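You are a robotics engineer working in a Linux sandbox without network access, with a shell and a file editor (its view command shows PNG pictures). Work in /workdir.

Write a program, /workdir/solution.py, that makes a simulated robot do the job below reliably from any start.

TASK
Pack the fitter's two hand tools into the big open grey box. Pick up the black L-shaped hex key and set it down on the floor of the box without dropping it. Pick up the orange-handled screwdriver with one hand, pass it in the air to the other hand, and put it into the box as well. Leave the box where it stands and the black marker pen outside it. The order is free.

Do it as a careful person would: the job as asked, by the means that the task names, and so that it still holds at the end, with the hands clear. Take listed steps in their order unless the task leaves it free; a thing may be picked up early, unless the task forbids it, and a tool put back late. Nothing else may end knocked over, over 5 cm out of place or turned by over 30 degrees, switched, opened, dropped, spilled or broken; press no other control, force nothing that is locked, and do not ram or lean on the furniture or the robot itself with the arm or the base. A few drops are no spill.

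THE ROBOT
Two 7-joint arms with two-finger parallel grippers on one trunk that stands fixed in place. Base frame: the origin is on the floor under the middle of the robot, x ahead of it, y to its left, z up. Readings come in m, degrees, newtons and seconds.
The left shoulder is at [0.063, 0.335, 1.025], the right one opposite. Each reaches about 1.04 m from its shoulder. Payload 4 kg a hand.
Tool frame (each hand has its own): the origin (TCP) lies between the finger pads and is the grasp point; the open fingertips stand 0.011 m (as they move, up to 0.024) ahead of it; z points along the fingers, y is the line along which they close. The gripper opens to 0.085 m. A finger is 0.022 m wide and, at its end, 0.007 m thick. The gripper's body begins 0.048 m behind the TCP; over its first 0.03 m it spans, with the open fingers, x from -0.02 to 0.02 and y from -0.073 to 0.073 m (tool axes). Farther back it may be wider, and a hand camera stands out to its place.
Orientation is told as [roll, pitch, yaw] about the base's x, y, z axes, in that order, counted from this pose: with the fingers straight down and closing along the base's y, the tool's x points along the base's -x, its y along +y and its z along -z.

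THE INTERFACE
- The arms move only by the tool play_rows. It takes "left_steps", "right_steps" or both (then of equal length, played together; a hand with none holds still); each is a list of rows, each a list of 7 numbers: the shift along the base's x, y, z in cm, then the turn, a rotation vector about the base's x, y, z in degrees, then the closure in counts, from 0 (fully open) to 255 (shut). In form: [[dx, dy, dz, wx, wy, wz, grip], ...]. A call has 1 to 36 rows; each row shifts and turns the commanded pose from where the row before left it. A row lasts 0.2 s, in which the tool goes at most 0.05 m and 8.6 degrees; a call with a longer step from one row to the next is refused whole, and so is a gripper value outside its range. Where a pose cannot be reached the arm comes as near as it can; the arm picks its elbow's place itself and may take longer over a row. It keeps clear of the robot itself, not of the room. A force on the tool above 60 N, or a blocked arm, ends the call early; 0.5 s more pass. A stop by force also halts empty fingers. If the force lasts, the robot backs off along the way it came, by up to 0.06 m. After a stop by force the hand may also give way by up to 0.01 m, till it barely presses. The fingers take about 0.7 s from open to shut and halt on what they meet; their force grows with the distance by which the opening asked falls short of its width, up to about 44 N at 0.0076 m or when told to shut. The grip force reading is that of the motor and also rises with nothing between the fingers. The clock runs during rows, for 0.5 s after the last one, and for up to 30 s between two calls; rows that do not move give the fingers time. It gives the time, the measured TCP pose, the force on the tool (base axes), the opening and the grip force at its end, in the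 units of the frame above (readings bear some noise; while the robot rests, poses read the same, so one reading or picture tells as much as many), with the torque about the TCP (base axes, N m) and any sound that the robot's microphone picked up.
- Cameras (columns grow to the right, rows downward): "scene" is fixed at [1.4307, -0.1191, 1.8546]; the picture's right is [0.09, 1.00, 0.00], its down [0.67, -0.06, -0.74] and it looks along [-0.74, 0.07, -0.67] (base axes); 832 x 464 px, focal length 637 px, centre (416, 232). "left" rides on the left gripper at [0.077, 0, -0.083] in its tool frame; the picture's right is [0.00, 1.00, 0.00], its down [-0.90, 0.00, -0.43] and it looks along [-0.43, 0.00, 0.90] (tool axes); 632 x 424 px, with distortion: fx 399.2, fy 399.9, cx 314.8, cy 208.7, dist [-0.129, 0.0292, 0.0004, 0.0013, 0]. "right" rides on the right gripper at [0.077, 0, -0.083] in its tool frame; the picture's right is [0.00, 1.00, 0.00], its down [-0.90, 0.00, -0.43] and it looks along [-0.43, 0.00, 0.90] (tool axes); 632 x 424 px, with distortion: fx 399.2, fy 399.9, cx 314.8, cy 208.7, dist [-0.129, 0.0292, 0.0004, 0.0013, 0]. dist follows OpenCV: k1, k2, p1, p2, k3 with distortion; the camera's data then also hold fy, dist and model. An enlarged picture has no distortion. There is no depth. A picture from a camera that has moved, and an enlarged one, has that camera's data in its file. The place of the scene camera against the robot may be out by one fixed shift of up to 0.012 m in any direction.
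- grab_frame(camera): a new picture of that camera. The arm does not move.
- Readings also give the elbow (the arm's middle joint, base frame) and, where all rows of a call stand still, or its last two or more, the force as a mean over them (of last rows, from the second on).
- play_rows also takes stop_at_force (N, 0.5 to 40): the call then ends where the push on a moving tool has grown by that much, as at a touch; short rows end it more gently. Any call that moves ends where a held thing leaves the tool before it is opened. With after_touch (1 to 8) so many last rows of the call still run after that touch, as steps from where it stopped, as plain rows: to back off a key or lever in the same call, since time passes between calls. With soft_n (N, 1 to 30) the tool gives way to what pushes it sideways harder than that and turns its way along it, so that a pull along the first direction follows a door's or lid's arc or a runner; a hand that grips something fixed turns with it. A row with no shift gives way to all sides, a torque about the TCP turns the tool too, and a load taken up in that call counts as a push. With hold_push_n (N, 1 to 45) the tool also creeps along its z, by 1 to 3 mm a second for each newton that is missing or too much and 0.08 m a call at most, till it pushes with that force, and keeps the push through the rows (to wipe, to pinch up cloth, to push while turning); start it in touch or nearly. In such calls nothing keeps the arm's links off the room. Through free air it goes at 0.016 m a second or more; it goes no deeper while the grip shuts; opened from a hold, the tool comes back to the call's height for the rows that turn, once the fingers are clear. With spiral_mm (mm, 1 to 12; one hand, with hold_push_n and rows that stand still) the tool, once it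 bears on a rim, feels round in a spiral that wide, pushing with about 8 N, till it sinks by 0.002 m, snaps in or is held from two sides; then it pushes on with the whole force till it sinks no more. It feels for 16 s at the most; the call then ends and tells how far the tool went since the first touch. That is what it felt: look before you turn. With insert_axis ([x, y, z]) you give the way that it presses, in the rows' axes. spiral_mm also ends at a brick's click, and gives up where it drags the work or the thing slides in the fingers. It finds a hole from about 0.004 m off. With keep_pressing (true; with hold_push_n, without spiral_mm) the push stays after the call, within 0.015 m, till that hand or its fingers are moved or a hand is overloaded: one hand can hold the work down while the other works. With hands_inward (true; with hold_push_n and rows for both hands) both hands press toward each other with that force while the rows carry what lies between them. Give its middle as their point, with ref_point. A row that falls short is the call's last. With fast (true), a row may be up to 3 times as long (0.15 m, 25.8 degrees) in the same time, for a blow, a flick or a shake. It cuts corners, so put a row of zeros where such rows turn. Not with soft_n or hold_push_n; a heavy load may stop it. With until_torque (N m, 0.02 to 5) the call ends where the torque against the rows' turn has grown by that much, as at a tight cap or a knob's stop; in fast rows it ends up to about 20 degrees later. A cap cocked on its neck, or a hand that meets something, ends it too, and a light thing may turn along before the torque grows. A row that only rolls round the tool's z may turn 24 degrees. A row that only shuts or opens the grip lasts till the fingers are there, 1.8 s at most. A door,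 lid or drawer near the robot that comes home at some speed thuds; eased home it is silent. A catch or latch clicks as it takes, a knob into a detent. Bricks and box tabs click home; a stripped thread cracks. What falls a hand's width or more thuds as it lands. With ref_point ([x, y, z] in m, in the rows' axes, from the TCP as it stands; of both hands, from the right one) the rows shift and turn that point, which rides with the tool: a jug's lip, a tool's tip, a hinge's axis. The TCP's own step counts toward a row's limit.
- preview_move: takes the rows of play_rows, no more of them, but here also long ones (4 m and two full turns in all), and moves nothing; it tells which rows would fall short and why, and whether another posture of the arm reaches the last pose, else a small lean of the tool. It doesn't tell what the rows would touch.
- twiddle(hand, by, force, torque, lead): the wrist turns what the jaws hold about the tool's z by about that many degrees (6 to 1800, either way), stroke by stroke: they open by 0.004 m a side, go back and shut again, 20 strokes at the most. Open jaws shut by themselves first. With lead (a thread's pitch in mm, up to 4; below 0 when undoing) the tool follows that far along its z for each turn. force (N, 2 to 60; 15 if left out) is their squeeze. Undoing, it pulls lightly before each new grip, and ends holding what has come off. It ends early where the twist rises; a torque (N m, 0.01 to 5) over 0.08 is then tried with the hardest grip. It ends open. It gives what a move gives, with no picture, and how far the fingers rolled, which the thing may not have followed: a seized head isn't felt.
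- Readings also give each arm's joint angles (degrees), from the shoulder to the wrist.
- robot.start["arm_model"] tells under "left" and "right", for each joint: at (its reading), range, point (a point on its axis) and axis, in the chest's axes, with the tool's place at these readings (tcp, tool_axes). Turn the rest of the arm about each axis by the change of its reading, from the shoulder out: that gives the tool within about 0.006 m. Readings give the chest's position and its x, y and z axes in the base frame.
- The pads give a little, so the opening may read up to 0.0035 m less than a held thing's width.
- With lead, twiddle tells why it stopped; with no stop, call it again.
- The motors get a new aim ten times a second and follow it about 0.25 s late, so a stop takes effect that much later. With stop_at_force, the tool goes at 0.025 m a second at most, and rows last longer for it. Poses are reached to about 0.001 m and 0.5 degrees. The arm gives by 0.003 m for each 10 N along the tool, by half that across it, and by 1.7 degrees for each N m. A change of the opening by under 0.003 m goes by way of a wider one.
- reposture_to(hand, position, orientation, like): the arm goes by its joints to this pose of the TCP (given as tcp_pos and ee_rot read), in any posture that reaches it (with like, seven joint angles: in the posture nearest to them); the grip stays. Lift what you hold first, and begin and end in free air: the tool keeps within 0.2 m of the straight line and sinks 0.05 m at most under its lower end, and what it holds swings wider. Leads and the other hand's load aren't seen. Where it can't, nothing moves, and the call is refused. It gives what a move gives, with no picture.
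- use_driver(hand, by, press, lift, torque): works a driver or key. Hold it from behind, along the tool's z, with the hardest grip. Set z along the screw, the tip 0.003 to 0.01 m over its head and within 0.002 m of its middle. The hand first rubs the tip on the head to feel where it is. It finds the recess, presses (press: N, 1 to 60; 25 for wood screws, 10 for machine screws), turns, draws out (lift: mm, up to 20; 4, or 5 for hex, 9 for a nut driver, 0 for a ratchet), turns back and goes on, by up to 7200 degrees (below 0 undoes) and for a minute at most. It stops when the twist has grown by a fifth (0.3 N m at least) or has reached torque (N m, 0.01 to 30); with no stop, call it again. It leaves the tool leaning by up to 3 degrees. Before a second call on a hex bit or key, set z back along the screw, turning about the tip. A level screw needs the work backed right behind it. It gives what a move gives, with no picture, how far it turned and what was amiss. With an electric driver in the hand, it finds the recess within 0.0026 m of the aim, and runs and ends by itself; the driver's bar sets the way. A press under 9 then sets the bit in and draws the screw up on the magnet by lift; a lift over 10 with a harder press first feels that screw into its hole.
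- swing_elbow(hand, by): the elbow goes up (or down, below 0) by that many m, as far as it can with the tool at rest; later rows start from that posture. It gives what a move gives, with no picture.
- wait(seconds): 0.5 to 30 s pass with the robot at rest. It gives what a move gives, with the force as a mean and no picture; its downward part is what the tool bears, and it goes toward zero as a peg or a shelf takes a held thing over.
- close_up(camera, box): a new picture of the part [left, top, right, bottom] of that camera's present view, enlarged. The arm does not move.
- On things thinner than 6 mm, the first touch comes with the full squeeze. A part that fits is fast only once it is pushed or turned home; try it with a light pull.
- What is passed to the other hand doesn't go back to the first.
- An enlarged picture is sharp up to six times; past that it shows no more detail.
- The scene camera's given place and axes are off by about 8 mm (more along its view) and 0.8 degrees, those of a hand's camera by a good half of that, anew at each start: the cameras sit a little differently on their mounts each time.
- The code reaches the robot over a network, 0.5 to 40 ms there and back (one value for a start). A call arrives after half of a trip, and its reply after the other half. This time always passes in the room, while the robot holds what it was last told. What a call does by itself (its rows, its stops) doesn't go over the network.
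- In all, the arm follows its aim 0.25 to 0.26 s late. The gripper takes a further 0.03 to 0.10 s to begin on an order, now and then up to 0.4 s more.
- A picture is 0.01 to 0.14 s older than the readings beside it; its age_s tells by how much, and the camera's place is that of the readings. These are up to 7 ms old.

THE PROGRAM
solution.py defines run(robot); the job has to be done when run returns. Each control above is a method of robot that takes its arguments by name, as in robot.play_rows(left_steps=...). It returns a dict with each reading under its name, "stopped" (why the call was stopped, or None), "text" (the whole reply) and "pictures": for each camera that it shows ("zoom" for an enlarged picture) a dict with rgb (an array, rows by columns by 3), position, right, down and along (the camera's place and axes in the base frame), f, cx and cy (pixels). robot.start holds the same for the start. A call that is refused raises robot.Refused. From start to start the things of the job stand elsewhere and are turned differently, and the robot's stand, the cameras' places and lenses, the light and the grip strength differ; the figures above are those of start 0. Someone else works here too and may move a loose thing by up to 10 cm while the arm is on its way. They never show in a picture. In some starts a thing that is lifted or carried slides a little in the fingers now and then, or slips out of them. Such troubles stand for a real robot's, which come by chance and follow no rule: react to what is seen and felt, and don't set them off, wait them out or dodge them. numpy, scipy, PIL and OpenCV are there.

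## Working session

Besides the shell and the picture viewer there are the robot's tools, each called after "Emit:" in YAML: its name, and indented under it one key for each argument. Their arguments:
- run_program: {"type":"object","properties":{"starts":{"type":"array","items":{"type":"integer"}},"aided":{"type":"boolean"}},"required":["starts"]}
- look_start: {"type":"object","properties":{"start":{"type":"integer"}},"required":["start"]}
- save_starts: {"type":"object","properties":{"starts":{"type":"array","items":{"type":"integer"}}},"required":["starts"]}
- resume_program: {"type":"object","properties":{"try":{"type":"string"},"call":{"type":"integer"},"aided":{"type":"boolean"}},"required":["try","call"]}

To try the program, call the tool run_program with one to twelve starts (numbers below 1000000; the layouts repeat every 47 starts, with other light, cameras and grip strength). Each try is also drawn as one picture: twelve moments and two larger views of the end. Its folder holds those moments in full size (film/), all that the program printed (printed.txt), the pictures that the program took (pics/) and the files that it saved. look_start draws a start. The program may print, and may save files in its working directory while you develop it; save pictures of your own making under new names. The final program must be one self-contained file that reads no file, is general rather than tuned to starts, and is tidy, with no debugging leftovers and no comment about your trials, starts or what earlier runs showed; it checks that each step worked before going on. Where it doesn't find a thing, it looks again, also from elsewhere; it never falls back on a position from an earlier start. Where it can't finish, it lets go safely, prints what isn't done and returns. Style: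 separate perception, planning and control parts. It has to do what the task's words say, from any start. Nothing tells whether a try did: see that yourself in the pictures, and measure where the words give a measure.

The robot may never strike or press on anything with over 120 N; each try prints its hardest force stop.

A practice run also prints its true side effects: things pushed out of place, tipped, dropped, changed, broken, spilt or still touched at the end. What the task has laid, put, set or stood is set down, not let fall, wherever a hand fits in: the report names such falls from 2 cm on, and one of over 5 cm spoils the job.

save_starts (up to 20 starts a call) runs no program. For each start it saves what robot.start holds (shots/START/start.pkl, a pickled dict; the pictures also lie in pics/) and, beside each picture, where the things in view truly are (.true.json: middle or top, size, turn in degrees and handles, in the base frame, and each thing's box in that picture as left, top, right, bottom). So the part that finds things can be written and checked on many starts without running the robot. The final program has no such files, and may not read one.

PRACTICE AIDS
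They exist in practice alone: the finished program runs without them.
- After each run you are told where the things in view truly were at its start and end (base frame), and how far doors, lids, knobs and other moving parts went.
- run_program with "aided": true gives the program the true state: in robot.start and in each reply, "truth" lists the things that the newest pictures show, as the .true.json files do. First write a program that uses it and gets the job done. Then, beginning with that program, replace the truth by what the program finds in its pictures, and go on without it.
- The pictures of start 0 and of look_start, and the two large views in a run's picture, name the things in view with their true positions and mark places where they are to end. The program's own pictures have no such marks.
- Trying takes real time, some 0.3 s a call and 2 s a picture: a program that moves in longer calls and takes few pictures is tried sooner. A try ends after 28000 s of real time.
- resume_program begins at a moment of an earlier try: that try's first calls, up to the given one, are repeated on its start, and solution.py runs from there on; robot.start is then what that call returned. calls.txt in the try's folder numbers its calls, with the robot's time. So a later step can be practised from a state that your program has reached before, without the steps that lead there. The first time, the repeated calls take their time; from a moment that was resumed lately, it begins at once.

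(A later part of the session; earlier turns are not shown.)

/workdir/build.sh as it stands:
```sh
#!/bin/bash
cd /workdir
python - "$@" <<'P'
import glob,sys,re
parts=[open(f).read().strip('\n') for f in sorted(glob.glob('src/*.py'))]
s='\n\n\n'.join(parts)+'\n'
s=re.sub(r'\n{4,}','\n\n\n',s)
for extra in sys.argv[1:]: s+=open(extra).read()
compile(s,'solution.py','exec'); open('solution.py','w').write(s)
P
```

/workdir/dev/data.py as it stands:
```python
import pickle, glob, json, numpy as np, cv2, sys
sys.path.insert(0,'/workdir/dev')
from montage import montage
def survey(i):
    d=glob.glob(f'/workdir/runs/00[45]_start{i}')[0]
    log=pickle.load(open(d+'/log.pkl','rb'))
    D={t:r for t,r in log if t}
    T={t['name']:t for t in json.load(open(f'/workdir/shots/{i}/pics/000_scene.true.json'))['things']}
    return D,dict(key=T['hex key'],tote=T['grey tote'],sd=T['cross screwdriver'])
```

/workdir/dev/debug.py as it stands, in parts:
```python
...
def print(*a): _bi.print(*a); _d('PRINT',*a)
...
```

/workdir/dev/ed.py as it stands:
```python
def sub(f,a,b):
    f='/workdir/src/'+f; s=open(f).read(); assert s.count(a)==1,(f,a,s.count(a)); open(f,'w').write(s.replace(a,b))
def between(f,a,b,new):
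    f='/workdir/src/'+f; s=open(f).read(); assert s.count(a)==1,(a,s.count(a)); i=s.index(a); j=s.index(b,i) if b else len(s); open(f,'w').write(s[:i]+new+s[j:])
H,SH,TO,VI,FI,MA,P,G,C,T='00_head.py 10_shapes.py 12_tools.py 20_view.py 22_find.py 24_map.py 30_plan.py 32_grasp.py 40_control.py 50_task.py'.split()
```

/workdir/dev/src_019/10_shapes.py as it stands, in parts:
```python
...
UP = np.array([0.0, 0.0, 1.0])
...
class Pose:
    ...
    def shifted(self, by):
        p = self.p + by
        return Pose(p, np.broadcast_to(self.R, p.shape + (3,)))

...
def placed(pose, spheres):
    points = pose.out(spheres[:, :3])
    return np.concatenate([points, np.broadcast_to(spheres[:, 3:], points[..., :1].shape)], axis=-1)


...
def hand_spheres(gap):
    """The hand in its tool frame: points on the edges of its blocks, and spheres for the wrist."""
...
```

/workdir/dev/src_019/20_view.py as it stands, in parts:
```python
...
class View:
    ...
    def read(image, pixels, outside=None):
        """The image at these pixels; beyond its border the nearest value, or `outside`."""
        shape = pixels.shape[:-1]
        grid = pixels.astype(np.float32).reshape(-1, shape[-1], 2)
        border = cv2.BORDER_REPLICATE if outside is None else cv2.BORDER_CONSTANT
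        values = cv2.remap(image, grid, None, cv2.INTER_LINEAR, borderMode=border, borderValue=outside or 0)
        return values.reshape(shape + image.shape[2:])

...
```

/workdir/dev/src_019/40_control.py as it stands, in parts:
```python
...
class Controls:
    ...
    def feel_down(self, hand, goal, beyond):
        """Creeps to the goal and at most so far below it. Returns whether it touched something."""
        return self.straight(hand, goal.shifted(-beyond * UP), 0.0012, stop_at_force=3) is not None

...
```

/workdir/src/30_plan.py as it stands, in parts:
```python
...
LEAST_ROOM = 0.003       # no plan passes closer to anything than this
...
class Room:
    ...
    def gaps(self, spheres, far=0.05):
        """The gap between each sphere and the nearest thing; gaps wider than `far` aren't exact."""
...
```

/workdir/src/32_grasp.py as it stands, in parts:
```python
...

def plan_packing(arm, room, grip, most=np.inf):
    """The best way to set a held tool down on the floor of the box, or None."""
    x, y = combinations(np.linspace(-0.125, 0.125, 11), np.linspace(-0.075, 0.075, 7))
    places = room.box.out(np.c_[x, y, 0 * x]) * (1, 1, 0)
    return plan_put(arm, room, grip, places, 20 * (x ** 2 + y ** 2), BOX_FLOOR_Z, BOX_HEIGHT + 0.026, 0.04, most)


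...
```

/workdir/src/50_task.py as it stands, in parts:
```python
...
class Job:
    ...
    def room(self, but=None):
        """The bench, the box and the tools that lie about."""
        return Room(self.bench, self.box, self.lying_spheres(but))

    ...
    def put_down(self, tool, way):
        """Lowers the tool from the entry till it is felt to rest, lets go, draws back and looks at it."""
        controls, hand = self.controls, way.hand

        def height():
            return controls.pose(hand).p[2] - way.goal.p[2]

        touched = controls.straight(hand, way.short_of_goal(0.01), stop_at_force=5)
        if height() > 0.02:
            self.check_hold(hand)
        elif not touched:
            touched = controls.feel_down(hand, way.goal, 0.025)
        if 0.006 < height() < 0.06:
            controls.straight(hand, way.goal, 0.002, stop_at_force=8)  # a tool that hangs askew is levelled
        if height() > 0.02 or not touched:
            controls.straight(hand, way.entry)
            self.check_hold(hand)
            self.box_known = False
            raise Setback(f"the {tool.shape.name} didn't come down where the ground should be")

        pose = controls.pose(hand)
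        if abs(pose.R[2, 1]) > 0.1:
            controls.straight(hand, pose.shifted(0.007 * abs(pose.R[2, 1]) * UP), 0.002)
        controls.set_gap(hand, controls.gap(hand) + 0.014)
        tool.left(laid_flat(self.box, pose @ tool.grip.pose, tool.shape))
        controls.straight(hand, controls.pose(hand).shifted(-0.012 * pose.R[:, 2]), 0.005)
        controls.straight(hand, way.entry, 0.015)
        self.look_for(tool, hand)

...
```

```bash
cd /workdir && ./build.sh dev/debug.py && cat > dev/t_gap.py <<'E'
import pickle,glob,sys,numpy as np
for d in [d for a in sys.argv[1:] for d in sorted(glob.glob('/workdir/runs/'+a))]:
    try: s,L=pickle.load(open(d+'/log.pkl','rb'))
    except Exception: continue
    for h in ('left','right'):
        seq=[]
        for n,k,r,st in L:
            rows=k.get(h+'_steps')
            if not rows: continue
            if rows[-1][6]==255 and (r[h+'_finger_gap']<.008):
                t=[x for x in (r.get('truth') or []) if x['name']=='hex key']
                seq.append((r[h+'_finger_gap'],r[h+'_grip_force'],t[0].get('tilt') if t else None,r['t']))
            elif seq:
                if seq[0][0]>.002: print(d[-11:],h[0],'F%.0f'%seq[0][1],'%.0fs'%(seq[-1][3]-seq[0][3]),' '.join('%d/%s'%(round(g*1e4),t) for g,f,t,_ in seq))
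                seq=[]
E
python dev/t_gap.py '00*' '01*' '020*' '021*'
```

```text
/007_start0 l F42 23s 61/0 56/25 56/25 56/25 56/25 56/26 56/26
008_start14 l F25 10s 61/0 61/0 61/0 61/23
008_start15 l F36 23s 59/0 59/0 59/0 59/10 59/10 59/7 59/7
/009_start2 r F28 3s 59/0 59/0 59/0
/009_start2 r F28 3s 59/0 59/0 59/0
/009_start2 r F28 3s 59/0 59/0 59/0
/009_start2 r F27 3s 59/0 59/0 59/0
/009_start2 r F28 3s 60/1 56/16 0/0
/009_start2 r F29 3s 57/0 57/0 57/0
/009_start2 r F29 3s 57/0 57/0 57/0
/009_start2 r F28 3s 60/0 60/0 60/0
/009_start2 r F28 3s 62/0 62/1 62/0
/009_start2 r F28 3s 60/0 60/0 60/0
/009_start2 r F28 3s 60/0 60/0 60/0
/009_start2 r F29 3s 63/0 63/0 63/0
/010_start1 r F22 20s 60/0 60/0 60/0 60/0 60/0 60/0
010_start14 l F25 25s 59/0 59/0 59/0 59/28 59/28 56/6 56/6
010_start16 r F32 26s 57/22 57/23 57/23 57/43 57/43 57/44 57/44 57/44
/010_start3 l F29 22s 60/0 60/0 60/0 60/0 60/1 60/1
011_start10 l F20 20s 59/0 59/0 59/0 59/0 59/0 59/0
/011_start2 l F28 21s 64/0 64/0 64/0 64/0 64/0 64/1
/011_start4 l F41 21s 61/0 55/5 51/31 51/31 58/8 58/2
/011_start4 r F41 74s 59/0 59/0 59/0 63/0 63/1 0/0 0/0 0/0 0/0 0/0
/011_start5 l F29 20s 59/0 59/0 59/0 59/0 59/0 59/0
/011_start6 r F24 21s 58/0 58/0 58/0 58/0 58/0 58/0
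/011_start8 l F21 31s 63/0 63/0 63/0 63/48 63/0 63/0 63/0
/011_start9 r F28 23s 61/0 61/0 61/0 61/20 61/20 53/21
/012_start0 l F41 22s 55/22 55/23 55/23 55/23 55/23 55/24
012_start11 l F39 20s 59/0 59/0 59/0 59/0 59/0 59/0
012_start12 r F28 20s 61/0 58/5 49/31 49/31 56/8 56/2
012_start13 l F34 21s 59/0 59/0 59/0 59/10 59/10 59/10 59/10
012_start15 l F36 25s 61/0 61/0 61/0 61/10 61/10 61/4 61/4
012_start17 l F34 24s 59/0 59/0 59/0 59/11 59/10 59/10 59/10
012_start18 l F24 23s 59/0 54/17 54/21 54/22 54/21 0/0
012_start19 l F23 19s 58/0 58/0 58/0 58/0 58/0 58/0
/012_start7 l F31 19s 59/3 59/3 59/3 59/4 54/23 54/24
019_start10 l F19 22s 58/0 58/0 58/0 58/9 58/0 58/0 58/0
019_start17 l F33 24s 60/0 60/0 60/0 60/10 60/10 60/10 60/10
019_start19 l F17 19s 61/0 61/0 61/0 61/0 61/0 61/0
019_start48 r F29 20s 59/0 59/0 59/0 59/0 59/0 59/0
019_start49 l F17 21s 60/0 60/0 60/0 60/0 60/0 60/0
019_start55 l F37 21s 60/0 60/0 60/0 60/1 60/0 60/0 60/0
019_start58 l F36 21s 61/0 61/0 61/0 61/0 61/0 61/0
019_start61 l F30 25s 61/3 61/3 61/4 55/7 55/6 55/5 55/5
019_start62 l F28 23s 60/0 60/0 60/0 60/10 60/10 60/10 60/10
019_start63 r F24 20s 60/0 60/0 60/0 60/0 60/0 60/0
020_start12 r F28 20s 58/0 55/4 49/31 49/30 54/8 54/2
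020_start18 l F24 20s 60/0 60/0 60/0 60/0 60/0 60/0
/020_start4 r F41 22s 60/0 60/0 60/0 66/0 66/0 66/0
020_start55 l F37 21s 59/0 59/0 59/0 59/1 59/0 59/0 59/0
020_start58 l F36 21s 62/0 62/0 62/0 62/0 62/0 62/0
020_start61 l F30 26s 60/0 60/0 60/0 60/25 60/24 60/7
020_start62 l F28 22s 60/0 60/0 60/0 60/0 60/0 60/0
020_start63 r F24 20s 61/0 61/0 61/0 61/0 61/0 61/0
021_start58 l F36 21s 62/0 62/0 62/0 62/0 62/0 62/0
021_start61 l F30 16s 59/0 59/0 59/0 59/1 59/0 59/0
021_start61 l F30 18s 61/0 61/1 61/1 61/42 0/180
021_start61 l F30 36s 58/None 58/None 58/None 58/None 58/None 58/None
021_start62 l F28 130s 54/19 54/21 54/22 54/48 54/48 54/48 54/47 54/46 54/39 54/48 54/48 54/47 54/46 54/36 54/47 54/47 54/47 54/47 54/37 54/47 54/47 54/47 54/47 54/42 54/37 54/34 54/34 54/33
021_start62 l F28 127s 57/0 57/0 57/0 54/49 54/50 54/47 54/47 54/42 54/38 54/47 54/47 54/46 54/46 54/41 54/36 54/47 54/46 54/47 54/47 54/40 54/36 54/46 54/46 54/46 54/46 54/34 54/34 54/33
021_start62 r F28 19s 60/1 60/1 60/0 60/18 60/0 60/0 60/0
```

```bash
cd /workdir && cat > /tmp/e1.py <<'E'
exec(open('/workdir/dev/ed.py').read())
sub(G,'''def plan_packing(arm''','''def depth_to_spare(room, goal, grip):
    """How far below its goal a hand may feel for the ground without meeting anything else."""
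    depths = np.arange(0.004, 0.025, 0.002)
    clear = room.gaps(placed(goal.shifted(-np.outer(depths, UP)), hand_spheres(grip.spot.width))).min(axis=1) > LEAST_ROOM
    return depths[np.cumprod(clear[1:]).sum()]


def plan_packing(arm''')
sub(T,"touched = controls.feel_down(hand, way.goal, 0.025)","touched = controls.feel_down(hand, way.goal, depth_to_spare(self.room(), way.goal, tool.grip))")
sub(T,"        if height() > 0.02 or not touched:","        if height() > (0.02 if touched else 0):  # a tool that pivots in the fingers lands without being felt")
E
python /tmp/e1.py && ./build.sh dev/debug.py && echo ok
```

```text
ok
```

Emit:
run_program:
  starts: [20,21,22,23,24,25,26,27,28]

```text
start 20: the program ran to its end; ended at 217 s after 80 calls; force stops 0; side effects: none; picture: runs/025_start20/film.png
truly, at the start (base frame, m): hex key middle [0.534, -0.01, 0.802], turned -149.0 degrees; grey tote middle [0.648, 0.251, 0.89], turned -175.0 degrees; cross screwdriver middle [0.616, -0.219, 0.815], turned 55.0 degrees
truly, at the end (base frame, m): hex key middle [0.635, 0.253, 0.806], turned 30.0 degrees; grey tote middle [0.648, 0.251, 0.89], turned -175.0 degrees; cross screwdriver middle [0.604, 0.288, 0.817], turned 34.0 degrees
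truly, parts that move: red tester probe slides from 0 (shut) to 13 (open) mm: 0 at the start, 0 to 0 on the way, 0 at the end; amber charger hood turns from 0 (shut) to 80 (open) degrees: -0 at the start, -0 to -0 on the way, -0 at the end; red charger probe slides from 0 (shut) to 13 (open) mm: 0 at the start, 0 to 0 on the way, 0 at the end; orange charge button slides from 0 (shut) to 3 (open) mm: -0 at the start, -0 to -0 on the way, -0 at the end; black charge dial turns from 0 (shut) to 90 (open) degrees: 0 at the start, 0 to 0 on the way, 0 at the end; tester contact pin slides from 0 (shut) to 4 (open) mm: -0 at the start, -0 to -0 on the way, -0 at the end; green test button slides from 0 (shut) to 3 (open) mm: -0 at the start, -0 to -0 on the way, -0 at the end; charger contact pin slides from 0 (shut) to 4 (open) mm: -0 at the start, -0 to -0 on the way, -0 at the end
The hex key is packed.
The screwdriver is packed.

start 21: the program ran to its end; ended at 220 s after 88 calls; force stops 0; side effects: none; picture: runs/025_start21/film.png
truly, at the start (base frame, m): hex key middle [0.644, -0.273, 0.802], turned 111.0 degrees; grey tote middle [0.614, 0.209, 0.89], turned 22.0 degrees; cross screwdriver middle [0.525, -0.22, 0.815], turned -93.0 degrees
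truly, at the end (base frame, m): hex key middle [0.604, 0.157, 0.806], turned 150.0 degrees; grey tote middle [0.614, 0.209, 0.89], turned 22.0 degrees; cross screwdriver middle [0.592, 0.236, 0.817], turned -175.0 degrees; red tester probe middle [0.722, -0.47, 0.856], slid to 0.0 (shut 0.0, open 0.013)
truly, parts that move: red tester probe slides from 0 (shut) to 13 (open) mm: 0 at the start, 0 to 0 on the way, 0 at the end; amber charger hood turns from 0 (shut) to 80 (open) degrees: -0 at the start, -0 to -0 on the way, -0 at the end; red charger probe slides from 0 (shut) to 13 (open) mm: 0 at the start, 0 to 0 on the way, 0 at the end; orange charge button slides from 0 (shut) to 3 (open) mm: -0 at the start, -0 to -0 on the way, -0 at the end; black charge dial turns from 0 (shut) to 90 (open) degrees: 0 at the start, 0 to 0 on the way, 0 at the end; tester contact pin slides from 0 (shut) to 4 (open) mm: -0 at the start, -0 to -0 on the way, -0 at the end; green test button slides from 0 (shut) to 3 (open) mm: -0 at the start, -0 to -0 on the way, -0 at the end; charger contact pin slides from 0 (shut) to 4 (open) mm: -0 at the start, -0 to -0 on the way, -0 at the end
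Setback: the screwdriver isn't between the fingers.
The hex key is packed.
The screwdriver is packed.

start 22: the program ran to its end; ended at 196 s after 76 calls; force stops 0; side effects: none; picture: runs/025_start22/film.png
truly, at the start (base frame, m): hex key middle [0.671, -0.232, 0.802], turned -8.0 degrees; grey tote middle [0.718, 0.175, 0.89], turned 80.0 degrees; cross screwdriver middle [0.539, -0.176, 0.815], turned 86.0 degrees
truly, at the end (base frame, m): hex key middle [0.699, 0.156, 0.806], turned 30.0 degrees; grey tote middle [0.718, 0.175, 0.89], turned 80.0 degrees; cross screwdriver middle [0.737, 0.244, 0.816], turned 28.0 degrees
truly, parts that move: amber charger hood turns from 0 (shut) to 80 (open) degrees: -0 at the start, -0 to -0 on the way, -0 at the end; red charger probe slides from 0 (shut) to 13 (open) mm: 0 at the start, 0 to 0 on the way, 0 at the end; orange charge button slides from 0 (shut) to 3 (open) mm: -0 at the start, -0 to -0 on the way, -0 at the end; tester contact pin slides from 0 (shut) to 4 (open) mm: -0 at the start, -0 to -0 on the way, -0 at the end; red tester probe slides from 0 (shut) to 13 (open) mm: 0 at the start, 0 to 0 on the way, 0 at the end; black charge dial turns from 0 (shut) to 90 (open) degrees: 0 at the start, 0 to 0 on the way, 0 at the end; green test button slides from 0 (shut) to 3 (open) mm: -0 at the start, -0 to -0 on the way, -0 at the end; charger contact pin slides from 0 (shut) to 4 (open) mm: -0 at the start, -0 to -0 on the way, -0 at the end
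The hex key is packed.
The screwdriver is packed.

start 23: the program ran to its end; ended at 239 s after 90 calls; force stops 0; side effects: none; picture: runs/025_start23/film.png
truly, at the start (base frame, m): hex key middle [0.468, 0.047, 0.802], turned -147.0 degrees; grey tote middle [0.778, 0.167, 0.89], turned -175.0 degrees; cross screwdriver middle [0.47, -0.179, 0.815], turned -113.0 degrees
truly, at the end (base frame, m): hex key middle [0.769, 0.18, 0.806], turned -167.0 degrees; grey tote middle [0.778, 0.167, 0.89], turned -175.0 degrees; cross screwdriver middle [0.84, 0.161, 0.817], turned 34.0 degrees; orange charge button middle [0.72, -0.348, 0.845], slid to -0.0 (shut 0.0, open 0.003)
truly, parts that move: red tester probe slides from 0 (shut) to 13 (open) mm: 0 at the start, 0 to 0 on the way, 0 at the end; orange charge button slides from 0 (shut) to 3 (open) mm: -0 at the start, -0 to -0 on the way, -0 at the end; amber charger hood turns from 0 (shut) to 80 (open) degrees: -0 at the start, -0 to -0 on the way, -0 at the end; red charger probe slides from 0 (shut) to 13 (open) mm: 0 at the start, 0 to 0 on the way, 0 at the end; tester contact pin slides from 0 (shut) to 4 (open) mm: -0 at the start, -0 to -0 on the way, -0 at the end; black charge dial turns from 0 (shut) to 90 (open) degrees: 0 at the start, 0 to 0 on the way, 0 at the end; green test button slides from 0 (shut) to 3 (open) mm: -0 at the start, -0 to -0 on the way, -0 at the end; charger contact pin slides from 0 (shut) to 4 (open) mm: -0 at the start, -0 to -0 on the way, -0 at the end
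Setback: the hex key isn't between the fingers.
The hex key is packed.
The screwdriver is packed.

start 24: the program ran to its end; ended at 882 s after 373 calls; force stops 0; side effects: screwdriver was dropped, not set down; cross screwdriver was let fall 8 cm into its place; picture: runs/025_start24/film.png
truly, at the start (base frame, m): hex key middle [0.571, -0.299, 0.802], turned -81.0 degrees; grey tote middle [0.692, 0.15, 0.89], turned 0.0 degrees; cross screwdriver middle [0.653, -0.04, 0.815], turned -177.0 degrees
truly, at the end (base frame, m): hex key middle [0.631, 0.123, 0.806], turned -136.0 degrees; grey tote middle [0.692, 0.15, 0.89], turned 0.0 degrees; cross screwdriver middle [0.585, -0.007, 0.808], turned -179.0 degrees
truly, parts that move: amber charger hood turns from 0 (shut) to 80 (open) degrees: -0 at the start, -0 to -0 on the way, -0 at the end; red charger probe slides from 0 (shut) to 13 (open) mm: 0 at the start, 0 to 0 on the way, 0 at the end; orange charge button slides from 0 (shut) to 3 (open) mm: -0 at the start, -0 to -0 on the way, -0 at the end; tester contact pin slides from 0 (shut) to 4 (open) mm: -0 at the start, -0 to -0 on the way, -0 at the end; red tester probe slides from 0 (shut) to 13 (open) mm: 0 at the start, 0 to 0 on the way, 0 at the end; black charge dial turns from 0 (shut) to 90 (open) degrees: 0 at the start, 0 to 0 on the way, 0 at the end; green test button slides from 0 (shut) to 3 (open) mm: -0 at the start, -0 to -0 on the way, -0 at the end; charger contact pin slides from 0 (shut) to 4 (open) mm: -0 at the start, -0 to -0 on the way, -0 at the end
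Setback: the screwdriver slipped out of the right hand.
Setback: the right hand missed the screwdriver.
Setback: the screwdriver slipped out of the right hand.
Setback: no way for the fingers to get at the screwdriver.
Setback: no way for the fingers to get at the screwdriver.
Setback: no way for the fingers to get at the screwdriver.
Setback: no way for the fingers to get at the screwdriver.
Setback: no way for the fingers to get at the screwdriver.
Setback: no way for the fingers to get at the screwdriver.
Setback: no way for the fingers to get at the screwdriver.
Setback: no way for the fingers to get at the screwdriver.
Setback: no way for the fingers to get at the screwdriver.
The hex key is packed.
Not done: the screwdriver isn't packed.

start 25: the program ran to its end; ended at 212 s after 79 calls; force stops 0; side effects: none; picture: runs/025_start25/film.png
truly, at the start (base frame, m): hex key middle [0.696, -0.402, 0.802], turned 153.0 degrees; grey tote middle [0.811, 0.154, 0.89], turned -163.0 degrees; cross screwdriver middle [0.639, -0.245, 0.815], turned -109.0 degrees
truly, at the end (base frame, m): hex key middle [0.83, 0.155, 0.806], turned -135.0 degrees; grey tote middle [0.811, 0.154, 0.89], turned -163.0 degrees; cross screwdriver middle [0.784, 0.19, 0.817], turned 49.0 degrees
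truly, parts that move: amber charger hood turns from 0 (shut) to 80 (open) degrees: -0 at the start, -0 to -0 on the way, -0 at the end; red tester probe slides from 0 (shut) to 13 (open) mm: 0 at the start, 0 to 0 on the way, 0 at the end; orange charge button slides from 0 (shut) to 3 (open) mm: -0 at the start, -0 to -0 on the way, -0 at the end; red charger probe slides from 0 (shut) to 13 (open) mm: 0 at the start, 0 to 0 on the way, 0 at the end; black charge dial turns from 0 (shut) to 90 (open) degrees: 0 at the start, 0 to 0 on the way, 0 at the end; tester contact pin slides from 0 (shut) to 4 (open) mm: -0 at the start, -0 to -0 on the way, -0 at the end; green test button slides from 0 (shut) to 3 (open) mm: -0 at the start, -0 to -0 on the way, -0 at the end; charger contact pin slides from 0 (shut) to 4 (open) mm: -0 at the start, -0 to -0 on the way, -0 at the end
The hex key is packed.
The screwdriver is packed.

start 26: the program ran to its end; ended at 245 s after 90 calls; force stops 0; side effects: none; picture: runs/025_start26/film.png
truly, at the start (base frame, m): hex key middle [0.583, -0.055, 0.802], turned 76.0 degrees; grey tote middle [0.755, 0.18, 0.89], turned 173.0 degrees; cross screwdriver middle [0.643, -0.248, 0.815], turned 130.0 degrees
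truly, at the end (base frame, m): hex key middle [0.743, 0.168, 0.806], turned 180.0 degrees; grey tote middle [0.755, 0.18, 0.89], turned 173.0 degrees; cross screwdriver middle [0.637, 0.184, 0.816], turned -123.0 degrees
truly, parts that move: amber charger hood turns from 0 (shut) to 80 (open) degrees: -0 at the start, -0 to -0 on the way, -0 at the end; red tester probe slides from 0 (shut) to 13 (open) mm: 0 at the start, 0 to 0 on the way, 0 at the end; orange charge button slides from 0 (shut) to 3 (open) mm: -0 at the start, -0 to -0 on the way, -0 at the end; green test button slides from 0 (shut) to 3 (open) mm: -0 at the start, -0 to -0 on the way, -0 at the end; red charger probe slides from 0 (shut) to 13 (open) mm: 0 at the start, 0 to 0 on the way, 0 at the end; black charge dial turns from 0 (shut) to 90 (open) degrees: 0 at the start, 0 to 0 on the way, 0 at the end; tester contact pin slides from 0 (shut) to 4 (open) mm: -0 at the start, -0 to -0 on the way, -0 at the end; charger contact pin slides from 0 (shut) to 4 (open) mm: -0 at the start, -0 to -0 on the way, -0 at the end
Setback: the hex key isn't between the fingers.
The hex key is packed.
The screwdriver is packed.

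start 27: the program ran to its end; ended at 229 s after 78 calls; force stops 0; side effects: none; picture: runs/025_start27/film.png
truly, at the start (base frame, m): hex key middle [0.628, -0.485, 0.802], turned -95.0 degrees; grey tote middle [0.928, 0.093, 0.891], turned -133.0 degrees; cross screwdriver middle [0.597, -0.274, 0.815], turned -143.0 degrees
truly, at the end (base frame, m): hex key middle [0.889, 0.048, 0.808], turned -143.0 degrees; grey tote middle [0.928, 0.093, 0.891], turned -133.0 degrees; cross screwdriver middle [0.978, 0.059, 0.818], turned 32.0 degrees
truly, parts that move: orange charge button slides from 0 (shut) to 3 (open) mm: -0 at the start, -0 to -0 on the way, -0 at the end; red charger probe slides from 0 (shut) to 13 (open) mm: 0 at the start, 0 to 0 on the way, 0 at the end; amber charger hood turns from 0 (shut) to 80 (open) degrees: -0 at the start, -0 to -0 on the way, -0 at the end; red tester probe slides from 0 (shut) to 13 (open) mm: 0 at the start, 0 to 0 on the way, 0 at the end; black charge dial turns from 0 (shut) to 90 (open) degrees: 0 at the start, 0 to 0 on the way, 0 at the end; green test button slides from 0 (shut) to 3 (open) mm: -0 at the start, -0 to -0 on the way, -0 at the end; tester contact pin slides from 0 (shut) to 4 (open) mm: -0 at the start, -0 to -0 on the way, -0 at the end; charger contact pin slides from 0 (shut) to 4 (open) mm: -0 at the start, -0 to -0 on the way, -0 at the end
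The hex key is packed.
The screwdriver is packed.

start 28: the program ran to its end; ended at 313 s after 119 calls; force stops 0; side effects: none; picture: runs/025_start28/film.png
truly, at the start (base frame, m): hex key middle [0.755, -0.12, 0.802], turned -102.0 degrees; grey tote middle [0.716, 0.219, 0.89], turned 9.0 degrees; cross screwdriver middle [0.633, -0.256, 0.815], turned 18.0 degrees
truly, at the end (base frame, m): hex key middle [0.7, 0.219, 0.806], turned 45.0 degrees; grey tote middle [0.716, 0.219, 0.89], turned 9.0 degrees; cross screwdriver middle [0.695, 0.273, 0.816], turned 27.0 degrees
truly, parts that move: amber charger hood turns from 0 (shut) to 80 (open) degrees: -0 at the start, -0 to -0 on the way, -0 at the end; red tester probe slides from 0 (shut) to 13 (open) mm: 0 at the start, 0 to 0 on the way, 0 at the end; orange charge button slides from 0 (shut) to 3 (open) mm: -0 at the start, -0 to -0 on the way, -0 at the end; red charger probe slides from 0 (shut) to 13 (open) mm: 0 at the start, 0 to 0 on the way, 0 at the end; black charge dial turns from 0 (shut) to 90 (open) degrees: 0 at the start, 0 to 0 on the way, 0 at the end; green test button slides from 0 (shut) to 3 (open) mm: -0 at the start, -0 to -0 on the way, -0 at the end; tester contact pin slides from 0 (shut) to 4 (open) mm: -0 at the start, -0 to -0 on the way, -0 at the end; charger contact pin slides from 0 (shut) to 4 (open) mm: -0 at the start, -0 to -0 on the way, -0 at the end
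The hex key is packed.
The screwdriver is packed.
```

```bash
cd /workdir && python dev/sum.py '025_*' | cut -c1-1100; awk '/> pick screwdriver/{c++} c>=1' runs/025_start24/dbg.txt | head -90 | cut -c1-220
```

```text
025_start20: [l0.00/l0/0.036]; pick K; still 0.82/0.7; box 0.77 0.2; put l c0.00 l0; [r0.20/l0/-0.069]; pick S; still 0.85/1.7; held 0.85/7.1/-2.2; box 0.75 0.1; put l c0.67 l0; box 0.75 0.1
025_start21: [r1.73/l12/0.027]; pick K; still 0.73/1.1; box 0.73 0.6; put r c0.10 l12; [r0.00/l0/-0.016]; pick S; still 0.00/10.6; !screwdriver isn't between the fingers.; [r0.00/l0/-0.016]; pick S; still 0.79/0.5; held 0.82/13.1/-3.6; box 0.70 0.2; put l c0.41 l0; box 0.70 0.1
025_start22: [r0.77/l24/0.036]; pick K; still 0.68/0.5; box 0.68 0.9; put r c0.22 l24; [r0.00/l0/-0.016]; pick S; still 0.92/1.8; held 0.89/3.7/-1.1; box 0.68 5.6; put l c0.52 l0; box 0.68 5.6
025_start23: [l0.22/l12/0.036]; pick K; still 0.08/0.0; !hex key isn't between the fingers.; [l0.38/l12/0.036]; pick K; still 0.84/1.8; box 0.93 0.2; put l c0.23 l12; [r0.00/l0/-0.016]; pick S; still 0.79/0.6; held 0.81/13.5/-3.7; box 0.88 0.1; put l c0.87 l16; box 0.92 0.1
025_start24: [r0.34/l12/0.036]; pick K; still 0.67/1.0; box 0.97 0.1; put r c0.21 l12; [r3.78/l23/0.017]; pick S; still 0.96/0.6; !!#49 tstopped in row 4 (right hand): the held thing left the tool; the commanded pose is now the measured one; !screwdriver slipped out of the right hand.; search S; [r5.12/l32/0.045]; pick S; still 0.94/2.1; !right hand missed the screwdriver.; [r4.54/l32/0.017]; pick S; still 0.93/3.5; !!#78 tstopped in row 4 (right hand): the held thing left the tool; the commanded pose is now the measured one; !screwdriver slipped out of the right hand.; search S; !Setback: no way for the fingers to get at the screwdriver.;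 search S; !Setback: no way for the fingers to get at the screwdriver.; search S; !Setback: no way for the fingers to get at the screwdriver.; search S; !Setback: no way for the fingers to get at the screwdriver.; search S; !Setback: no way for the fingers to get at the screwdriver.; search S; !Setback: no way for the fingers to get at the screwdriver.; search S; !Setback: no way for the fingers to get at the screwdriver.; search S; !Setback: no way
025_start25: [r1.79/l34/0.036]; pick K; still 0.63/1.0; box 0.89 0.4; put r c0.63 l34; [r0.00/l0/-0.016]; pick S; still 0.77/1.2; held 0.83/15.5/-4.0; box 0.93 0.3; put l c1.19 l10; box 0.95 0.3
025_start26: [l0.23/l0/0.036]; pick K; still 0.33/3.5; !hex key isn't between the fingers.; [l0.94/l12/0.024]; pick K; still 0.68/2.2; box 0.95 0.2; put l c0.06 l12; [r0.00/l0/-0.016]; pick S; still 0.72/1.0; held 0.74/12.1/-3.2; box 0.97 0.3; put l c0.97 l0; box 0.97 0.2
025_start27: [r7.08/l12/0.083]; pick K; still 0.56/2.5; box 0.97 0.1; put r c5.55 l42; [r0.00/l0/-0.016]; pick S; still 0.81/0.4; held 0.87/10.2/-2.8; box 0.93 0.1; put l c3.02 l36; box 0.94 0.1
025_start28: slide K; search K; slide K; search K; [l0.71/l24/0.036]; pick K; still 0.70/1.3; box 0.65 0.8; put l c0.17 l24; [r0.00/l0/-0.016]; pick S; still 0.93/2.3; held 0.88/11.9/-2.9; box 0.67 2.7; put l c0.71 l0; box 0.70 2.9
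 > pick screwdriver
   #39 t104.5 play r n1 f p[0.5988 0.1108 1.0368] gap 0.0198 F[-0.6, -0.1, 0.4] q[ 43  49  17  34 -16  86  11] 
   #40 t108.5 play r n15 f p[ 0.6162 -0.0817  0.9217] gap 0.0198 F[0.5, -0.3, -0.4] q[ 26  37  18  85 -38  50  11] 
   #41 t109.8 play r n1 f p[ 0.6162 -0.0808  0.9216] gap 0.0849 F[1.2, 0.5, -0.6] q[ 27  37  18  85 -38  50  10] 
   #42 grab_frame {'camera': 'right'}
   SEEN screwdriver [0.73] S([ 0.6548 -0.0394  0.8155] yaw -176.7 z1 sc 0.31) 
   #43 t112.2 play r n1 f p[ 0.6163 -0.0807  0.9216] gap 0.024 F[0.1, -0.4, 0.3] q[ 27  37  18  85 -38  50  10] 
   #44 t113.4 play r n3 f p[ 0.6161 -0.0813  0.9241] gap 0.024 F[0.9, -1.3, 1.0] q[ 27  36  19  85 -37  50  10] 
   #45 t117.7 play r n7 f5 p[ 0.6326 -0.0489  0.8379] gap 0.024 F[0.0, 0.3, 0.2] q[ 27  46  14  84 -41  41  12] 
   #46 t120.5 play r n12 f3 p[ 0.6337 -0.0462  0.8298] gap 0.024 F[-0.1, -0.5, 0.6] q[ 26  46  13  84 -42  40  14] stopped in row 11 (right hand): TOUCH;
   #47 grab_frame {'camera': 'right'}
   STILL S([ 0.6551 -0.0396  0.8155] yaw -176.8 z1 sc 0.96) apart 0.6 
   #48 t122.1 play r n1 f p[ 0.6339 -0.0456  0.8337] gap 0.0046 F[-0.9, -0.5, 6.3] q[ 26  46  13  84 -42  40  14] 
   #49 t123.5 play r n4 f p[ 0.6343 -0.0461  0.8357] gap 0.0 F[1.2, 0.4, 0.1] q[ 26  46  14  84 -42  41  13] stopped in row 4 (right hand): the held thing left the tool; the commanded pose is now the measured one
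   #50 t124.6 play r n1 f p[ 0.6343 -0.0462  0.8356] gap 0.0201 F[0.2, 0.3, -0.2] q[ 26  46  14  84 -42  41  13] 
 PRINT Setback: the screwdriver slipped out of the right hand.
 > search screwdriver
   #51 t127.3 play r n6 f p[ 0.6059 -0.0561  0.959 ] gap 0.0201 F[0.4, -0.8, -0.4] q[ 31  34  19  82 -32  53   3] 
   #52 t129.0 play r n6 f p[ 0.6581 -0.0352  1.1127] gap 0.0201 F[0.3, -0.4, -0.7] q[ 48  36  35  53 -10  72 -22] 
   #53 t130.3 play r n1 f p[ 0.6579 -0.0352  1.1131] gap 0.0851 F[-0.2, -0.2, 0.2] q[ 48  36  35  53 -10  72 -22] 
   #54 grab_frame {'camera': 'right'}
   SEEN screwdriver [0.85] S([ 0.6549 -0.0316  0.8155] yaw -177.0 z1 sc 0.41) 
   SEEN screwdriver [0.85] S([ 0.6549 -0.0316  0.8155] yaw -177.0 z1 sc 0.41) 
 > best_pick screwdriver
 < best_pick A(right c5.12 [ 0.6105 -0.0434  0.8306] lean 32 q[  7  44   0  75 -36  64  13]) (0.045, 0, 0) 0.3s 
 > pick screwdriver
   #55 t135.9 play r n13 f p[ 0.6133 -0.0967  0.914 ] gap 0.0851 F[-0.4, -0.6, 1.0] q[ 14  44  13  75 -45  69  19] 
   #56 grab_frame {'camera': 'right'}
   SEEN screwdriver [0.7] S([ 0.6552 -0.0343  0.8155] yaw -175.1 z1 sc 0.28) 
   #57 t138.4 play r n1 f p[ 0.6134 -0.0967  0.9146] gap 0.0242 F[-0.2, 0.7, 0.2] q[ 14  44  13  75 -45  69  19] 
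   #58 t139.5 play r n3 f p[ 0.6155 -0.1001  0.9141] gap 0.0242 F[-0.4, 0.9, 0.7] q[ 14  45  13  74 -44  70  19] 
   #59 t143.7 play r n7 f5 p[ 0.6115 -0.0523  0.8377] gap 0.0242 F[-0.1, -0.5, 0.3] q[ 17  51  11  77 -48  60  23] 
   #60 t146.6 play r n13 f3 p[ 0.6111 -0.049   0.8295] gap 0.0234 F[-0.4, 0.0, 1.0] q[ 17  52  11  77 -49  59  23] stopped in row 12 (right hand): TOUCH;
   #61 grab_frame {'camera': 'right'}
   STILL S([ 0.6554 -0.0344  0.8155] yaw -176.3 z1 sc 0.94) apart 2.1 
   #62 t148.3 play r n1 f p[ 0.6118 -0.0485  0.8311] gap 0.0 F[-0.2, 0.0, 3.1] q[ 17  52  11  77 -49  59  23] 
   #63 t149.2 play r n1 f p[ 0.6116 -0.0492  0.8294] gap 0.0242 F[0.8, 0.0, 1.3] q[ 17  52  11  77 -49  59  23] 
   #64 t151.4 play r n8 f p[ 0.6156 -0.0993  0.9164] gap 0.0242 F[0.0, 0.0, 0.1] q[ 13  45  13  73 -44  70  19] 
   #65 t152.7 play r n1 f p[ 0.6156 -0.0992  0.9155] gap 0.0846 F[-0.8, 0.7, -0.2] q[ 13  45  13  73 -44  70  19] 
   #66 grab_frame {'camera': 'right'}
   SEEN screwdriver [0.7] S([ 0.6555 -0.0328  0.8155] yaw -176.1 z1 sc 0.28) 
 PRINT Setback: the right hand missed the screwdriver.
 > best_pick screwdriver
 < best_pick A(right c4.54 [ 0.6392 -0.0434  0.8306] lean 32 q[   7   48    0   67  -35   68 -169]) (0.017, 0, 0) 0.3s 
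 > pick screwdriver
   #67 t161.1 play r n30 f p[ 0.6425 -0.0983  0.915 ] gap 0.0846 F[-0.5, 0.1, -0.1] q[  26   52   41   68  -63   84 -155] 
   #68 t162.6 swin r n0 f p[ 0.6427 -0.0987  0.9155] gap 0.0846 F[0.5, -0.1, 0.6] q[  16   48   19   67  -48   74 -161] 
   #69 grab_frame {'camera': 'right'}
   SEEN screwdriver [0.81] S([ 0.653  -0.0348  0.8155] yaw -175.7 z1 sc 0.37) 
   #70 t165.2 play r n1 f p[ 0.6425 -0.0982  0.9157] gap 0.0235 F[0.3, -0.4, 0.0] q[  16   48   19   67  -48   74 -161] 
   #71 t166.3 play r n3 f p[ 0.641  -0.098   0.9155] gap 0.0235 F[0.1, 0.3, 1.1] q[  16   48   19   68  -48   74 -161] 
   #72 t170.7 play r n7 f5 p[ 0.6367 -0.0493  0.8373] gap 0.0235 F[0.3, 0.6, 0.1] q[  19   54   17   71  -52   65 -158] 
   #73 t173.6 play r n12 f3 p[ 0.6364 -0.0461  0.8292] gap 0.0235 F[-0.5, 0.1, 1.3] q[  19   55   16   70  -52   64 -158] stopped in row 12 (right hand): TOUCH;
   #74 grab_frame {'camera': 'right'}
   STILL S([ 0.6504 -0.0355  0.8155] yaw -174.6 z1 sc 0.93) apart 3.5 
   #75 t175.2 play r n1 f p[ 0.6366 -0.0457  0.8296] gap 0.0063 F[0.3, 1.6, 1.5] q[  19   55   16   70  -52   64 -158] 
   #76 t176.5 play r n4 f p[ 0.6364 -0.046   0.8373] gap 0.0063 F[-0.1, 0.2, -1.1] q[  20   54   17   70  -52   65 -159] 
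   #77 t179.2 play r n11 f p[ 0.582  -0.1     0.9062] gap 0.0063 F[0.1, -0.9, -1.3] q[  17   42   18   83  -49   67 -155] 
 > plan_pass 
 < plan_pass G((-0.069, 0, 0) [0.069 0.    0.008] ax [1. 0. 0.]) A(right c1.06 [ 0.527  -0.1964  0.9079] lean 65 q[ -27   47    0   90  -54   88 -127]) A(left c1.06 [ 0.613  -0.1766  0.9073] lean 25 q[ 31  52   0  39 -22
 > pass_on screwdriver
   #78 t183.6 play r n8 f p[ 0.572  -0.1199  0.8975] gap 0.0 F[1.3, -0.7, -0.2] q[  12   43   16   85  -52   69 -149] stopped in row 4 (right hand): the held thing left the tool; the commanded pose is now the measured on
   #79 t184.5 play r n1 f p[ 0.5718 -0.116   0.8989] gap 0.0199 F[0.4, 0.4, 0.6] q[  12   43   16   85  -52   69 -150] 
 PRINT Setback: the screwdriver slipped out of the right hand.
 > search screwdriver
   #80 t188.3 play r n15 f p[ 0.5516 -0.1135  0.9674] gap 0.0199 F[-0.3, 0.2, 0.3] q[ 21  31   8  81 -19  66 -92] 
   #81 t191.6 play r n14 f p[ 0.5896 -0.0999  1.1122] gap 0.0199 F[-0.1, -0.3, -0.8] q[ 29  20  -2  75  15  63 -34] 
   #82 t192.9 play r n1 f p[ 0.5896 -0.1     1.1122] gap 0.0851 F[0.5, -0.1, -0.2] q[ 29  20  -2  75  15  63 -34] 
   #83 grab_frame {'camera': 'right'}
   SEEN screwdriver [0.78] S([ 0.5858 -0.0046  0.8155] yaw -179.4 z1 sc 0.20) 
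   #84 t196.8 play r n10 f p[ 0.6    -0.0767  1.1114] gap 0.0851 F[0.2, 0.2, 0.1] q[ 42  36  11  49  18  90 -78] 
   #85 grab_frame {'camera': 'right'}
   SEEN screwdriver [0.78, 0.78] S([ 0.5863 -0.0056  0.8155] yaw -179.2 z1 sc 0.39) 
   SEEN screwdriver [0.78, 0.78] S([ 0.5863 -0.0056  0.8155] yaw -179.2 z1 sc 0.54) 
 > best_pick screwdriver
 PRINT Setback: no way for the fingers to get at the screwdriver.
 > search screwdriver
   #86 t204.2 play r n19 f p[ 0.4198 -0.5002  1.1192] gap 0.0851 F[0.9, 0.2, -0.7] q[   1   12   35   81   -7   89 -117] 
   #87 t208.9 play l n20 f p[ 0.5884 -0.0047  1.1116] gap 0.0852 F[0.7, -0.9, 0.7] q[ 60  31  38  62  -6  69 -29] 
   #88 grab_frame {'camera': 'left'}
   cal left 4 [-0.0031  0.0038  0.0017 -0.0008  0.0044 -0.0003]
   SEEN screwdriver [0.67] S([ 0.584  -0.0088  0.8155] yaw 179.1 z1 sc 0.11) 
   #89 t214.9 play l n17 f p[0.6224 0.0281 1.1117] gap 0.0852 F[0.4, -0.6, 0.3] q[ 18  41   3  40 -27  92  73] 
   #90 grab_frame {'camera': 'left'}
   cal left 5 [-0.003   0.0038  0.0017 -0.0012  0.0039 -0.0001]
   SEEN screwdriver [0.67, 0.68] S([ 0.5838 -0.0087  0.8155] yaw 179.3 z1 sc 0.15) 
   #91 t220.8 play l n16 f p[0.6586 0.1489 1.1135] gap 0.0852 F[0.6, -0.4, 0.5] q[ 41  28  36  67 -13  65  -9] 
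   #92 grab_frame {'camera': 'left'}
   cal left 6 [-0.003   0.0038  0.0017 -0.0012  0.0039 -0.0001]
   SEEN screwdriver [0.67, 0.68, 0.0] S([ 0.5838 -0.0087  0.8155] yaw 179.3 z1 sc 0.15) 
```

View /workdir/runs/025_start24/film.png

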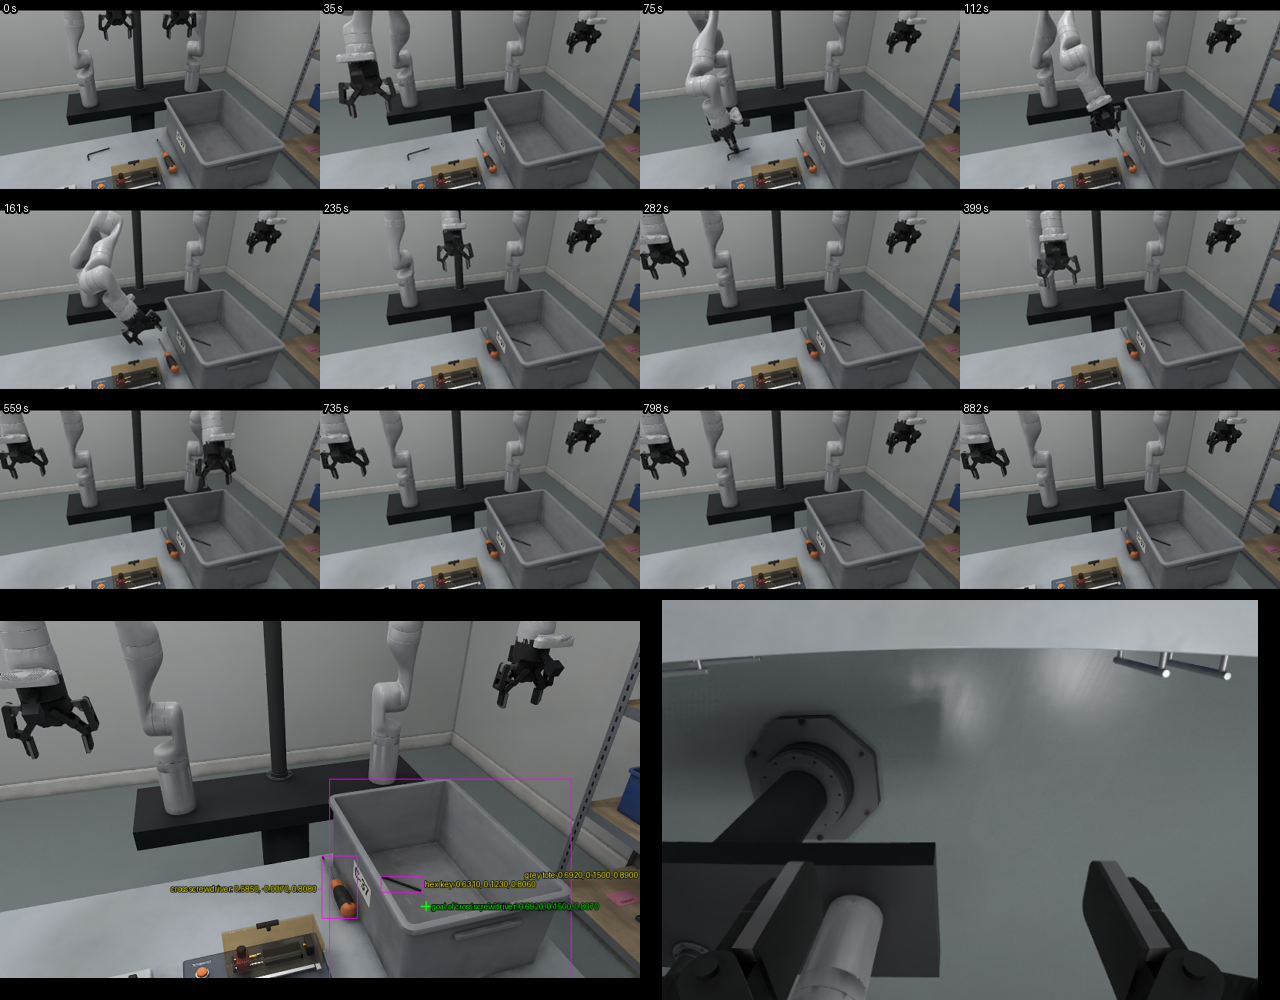

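```bash
cd /workdir && cat dev/lib.py | head -70; python - <<'E'
import json,glob
for f in sorted(glob.glob('shots/*/pics/000_scene.true.json'))[:6]:
    d=json.load(open(f))
    d=d if isinstance(d,list) else d.get('things',d)
    print([ {k:v for k,v in t.items() if k!='box'} for t in d if 'screwdriver' in t['name']])
E
```

```text
import glob
exec(open('/workdir/dev/data.py').read())
for f in sorted(glob.glob('/workdir/src/*.py')): exec(compile(open(f).read(),f,'exec'))
np.set_printoptions(precision=3,suppress=True,linewidth=170)
def rpose(r,h): return Pose(np.array(r[h+'_tcp_pos']),Rotation.from_euler('xyz',r[h+'_ee_rot'],degrees=True).as_matrix()@TOOL_DOWN)
def mkview(r,cam,mount=np.zeros(6)):
    if cam=='scene': return View(r['pictures'][cam],cam)
    return View(r['pictures'][cam],cam,mount,rpose(r,cam),r[cam+'_finger_gap'])
import os
def cal_views(i):
    D,T=survey(i); f=f'/workdir/dev/mount{i}.pkl'
    ks={'right':('start','a','b','c','d'),'left':('start','tote')}
    if not os.path.exists(f): pickle.dump({h:calibrate_mount([mkview(D[k],h) for k in ks[h]]) for h in ks},open(f,'wb'))
    M=pickle.load(open(f,'rb'))
    V={h[0]+k:mkview(D[k],h,M[h]) for h in ks for k in ks[h]}
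    V['scene0']=mkview(D['start'],'scene'); V['scene']=mkview(D['scene'],'scene')
    P={k:Pose.flat(*T[k]['centre'][:2],0.8,np.radians(T[k]['yaw'])) for k in T}
    return V,P
def truth_poses(P):
    k=P['key'].nudged([0.0447,-0.0155,0.0025,0,0,0]); key=Pose(k.p,k.R*(-1,1,-1))
    return dict(key=key,sd=P['sd'].shifted([0,0,DRIVER_RADIUS]),tote=P['tote'])
def perr(s,t,sym=2*np.pi,at=(0,0,0)):
    if s is None: return 'none'
    d=(s.pose.out(at)-t.out(at))*1000; a=(s.pose.yaw-t.yaw+sym/2)%sym-sym/2
    if np.linalg.norm(d)>30 or abs(a)>.2: return 'WRONG(%.2f)'%s.score
    return '%.1f,%.1f,%.1f(%.2f)'%(d[0],d[1],np.degrees(a),s.score)
def load_run(d):
    if not d.startswith('/'): d=sorted(glob.glob(f'/workdir/runs/{d}'))[-1]
    start,L=pickle.load(open(d+'/log.pkl','rb')); return start,L
def run_views(start,L):
    "all views of a run: (call number, camera, view, stack, truth)"
    out=[(0,h,mkview(start,h),[],start.get('truth')) for h in HANDS]
    for n,(name,k,r,st) in enumerate(L,1):
        if name=='grab_frame': out.append((n,k['camera'],mkview(r,k['camera']),st,r.get('truth')))
    for h in HANDS:
        vs=[o[2] for o in out if o[1]==h and o[2].gap>.08][:6]
        m=calibrate_mount(vs)
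        for o in out:
            if o[1]==h and m is not None: o[2].set_mount(m)
    return out
def tposes(truth):
    n={'hex key':'key','cross screwdriver':'sd','grey tote':'tote'}
    return {n[t['name']]:Pose.flat(*t['centre'][:2],0.8,np.radians(t['yaw'])) for t in truth if t['name'] in n}
[{'name': 'cross screwdriver', 'centre': [0.55, -0.283, 0.815], 'size': [0.204, 0.034, 0.031], 'yaw': -34.0, 'tilt': 0, 'foot_top_z': [0.8, 0.831], 'handles': [[0.503, -0.251, 0.815]]}]
[{'name': 'cross screwdriver', 'centre': [0.498, -0.318, 0.815], 'size': [0.204, 0.034, 0.031], 'yaw': -102.0, 'tilt': 0, 'foot_top_z': [0.8, 0.831], 'handles': [[0.51, -0.263, 0.815]]}]
[{'name': 'cross screwdriver', 'centre': [0.491, -0.406, 0.815], 'size': [0.204, 0.034, 0.031], 'yaw': -45.0, 'tilt': 0, 'foot_top_z': [0.8, 0.831], 'handles': [[0.451, -0.367, 0.815]]}]
[{'name': 'cross screwdriver', 'centre': [0.683, -0.39, 0.815], 'size': [0.204, 0.034, 0.031], 'yaw': 115.0, 'tilt': 0, 'foot_top_z': [0.8, 0.831], 'handles': [[0.707, -0.441, 0.815]]}]
[{'name': 'cross screwdriver', 'centre': [0.486, -0.31, 0.815], 'size': [0.204, 0.034, 0.031], 'yaw': -83.0, 'tilt': 0, 'foot_top_z': [0.8, 0.831], 'handles': [[0.479, -0.254, 0.815]]}]
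[{'name': 'cross screwdriver', 'centre': [0.576, -0.423, 0.815], 'size': [0.204, 0.034, 0.031], 'yaw': 79.0, 'tilt': 0, 'foot_top_z': [0.8, 0.831], 'handles': [[0.565, -0.479, 0.815]]}]
```

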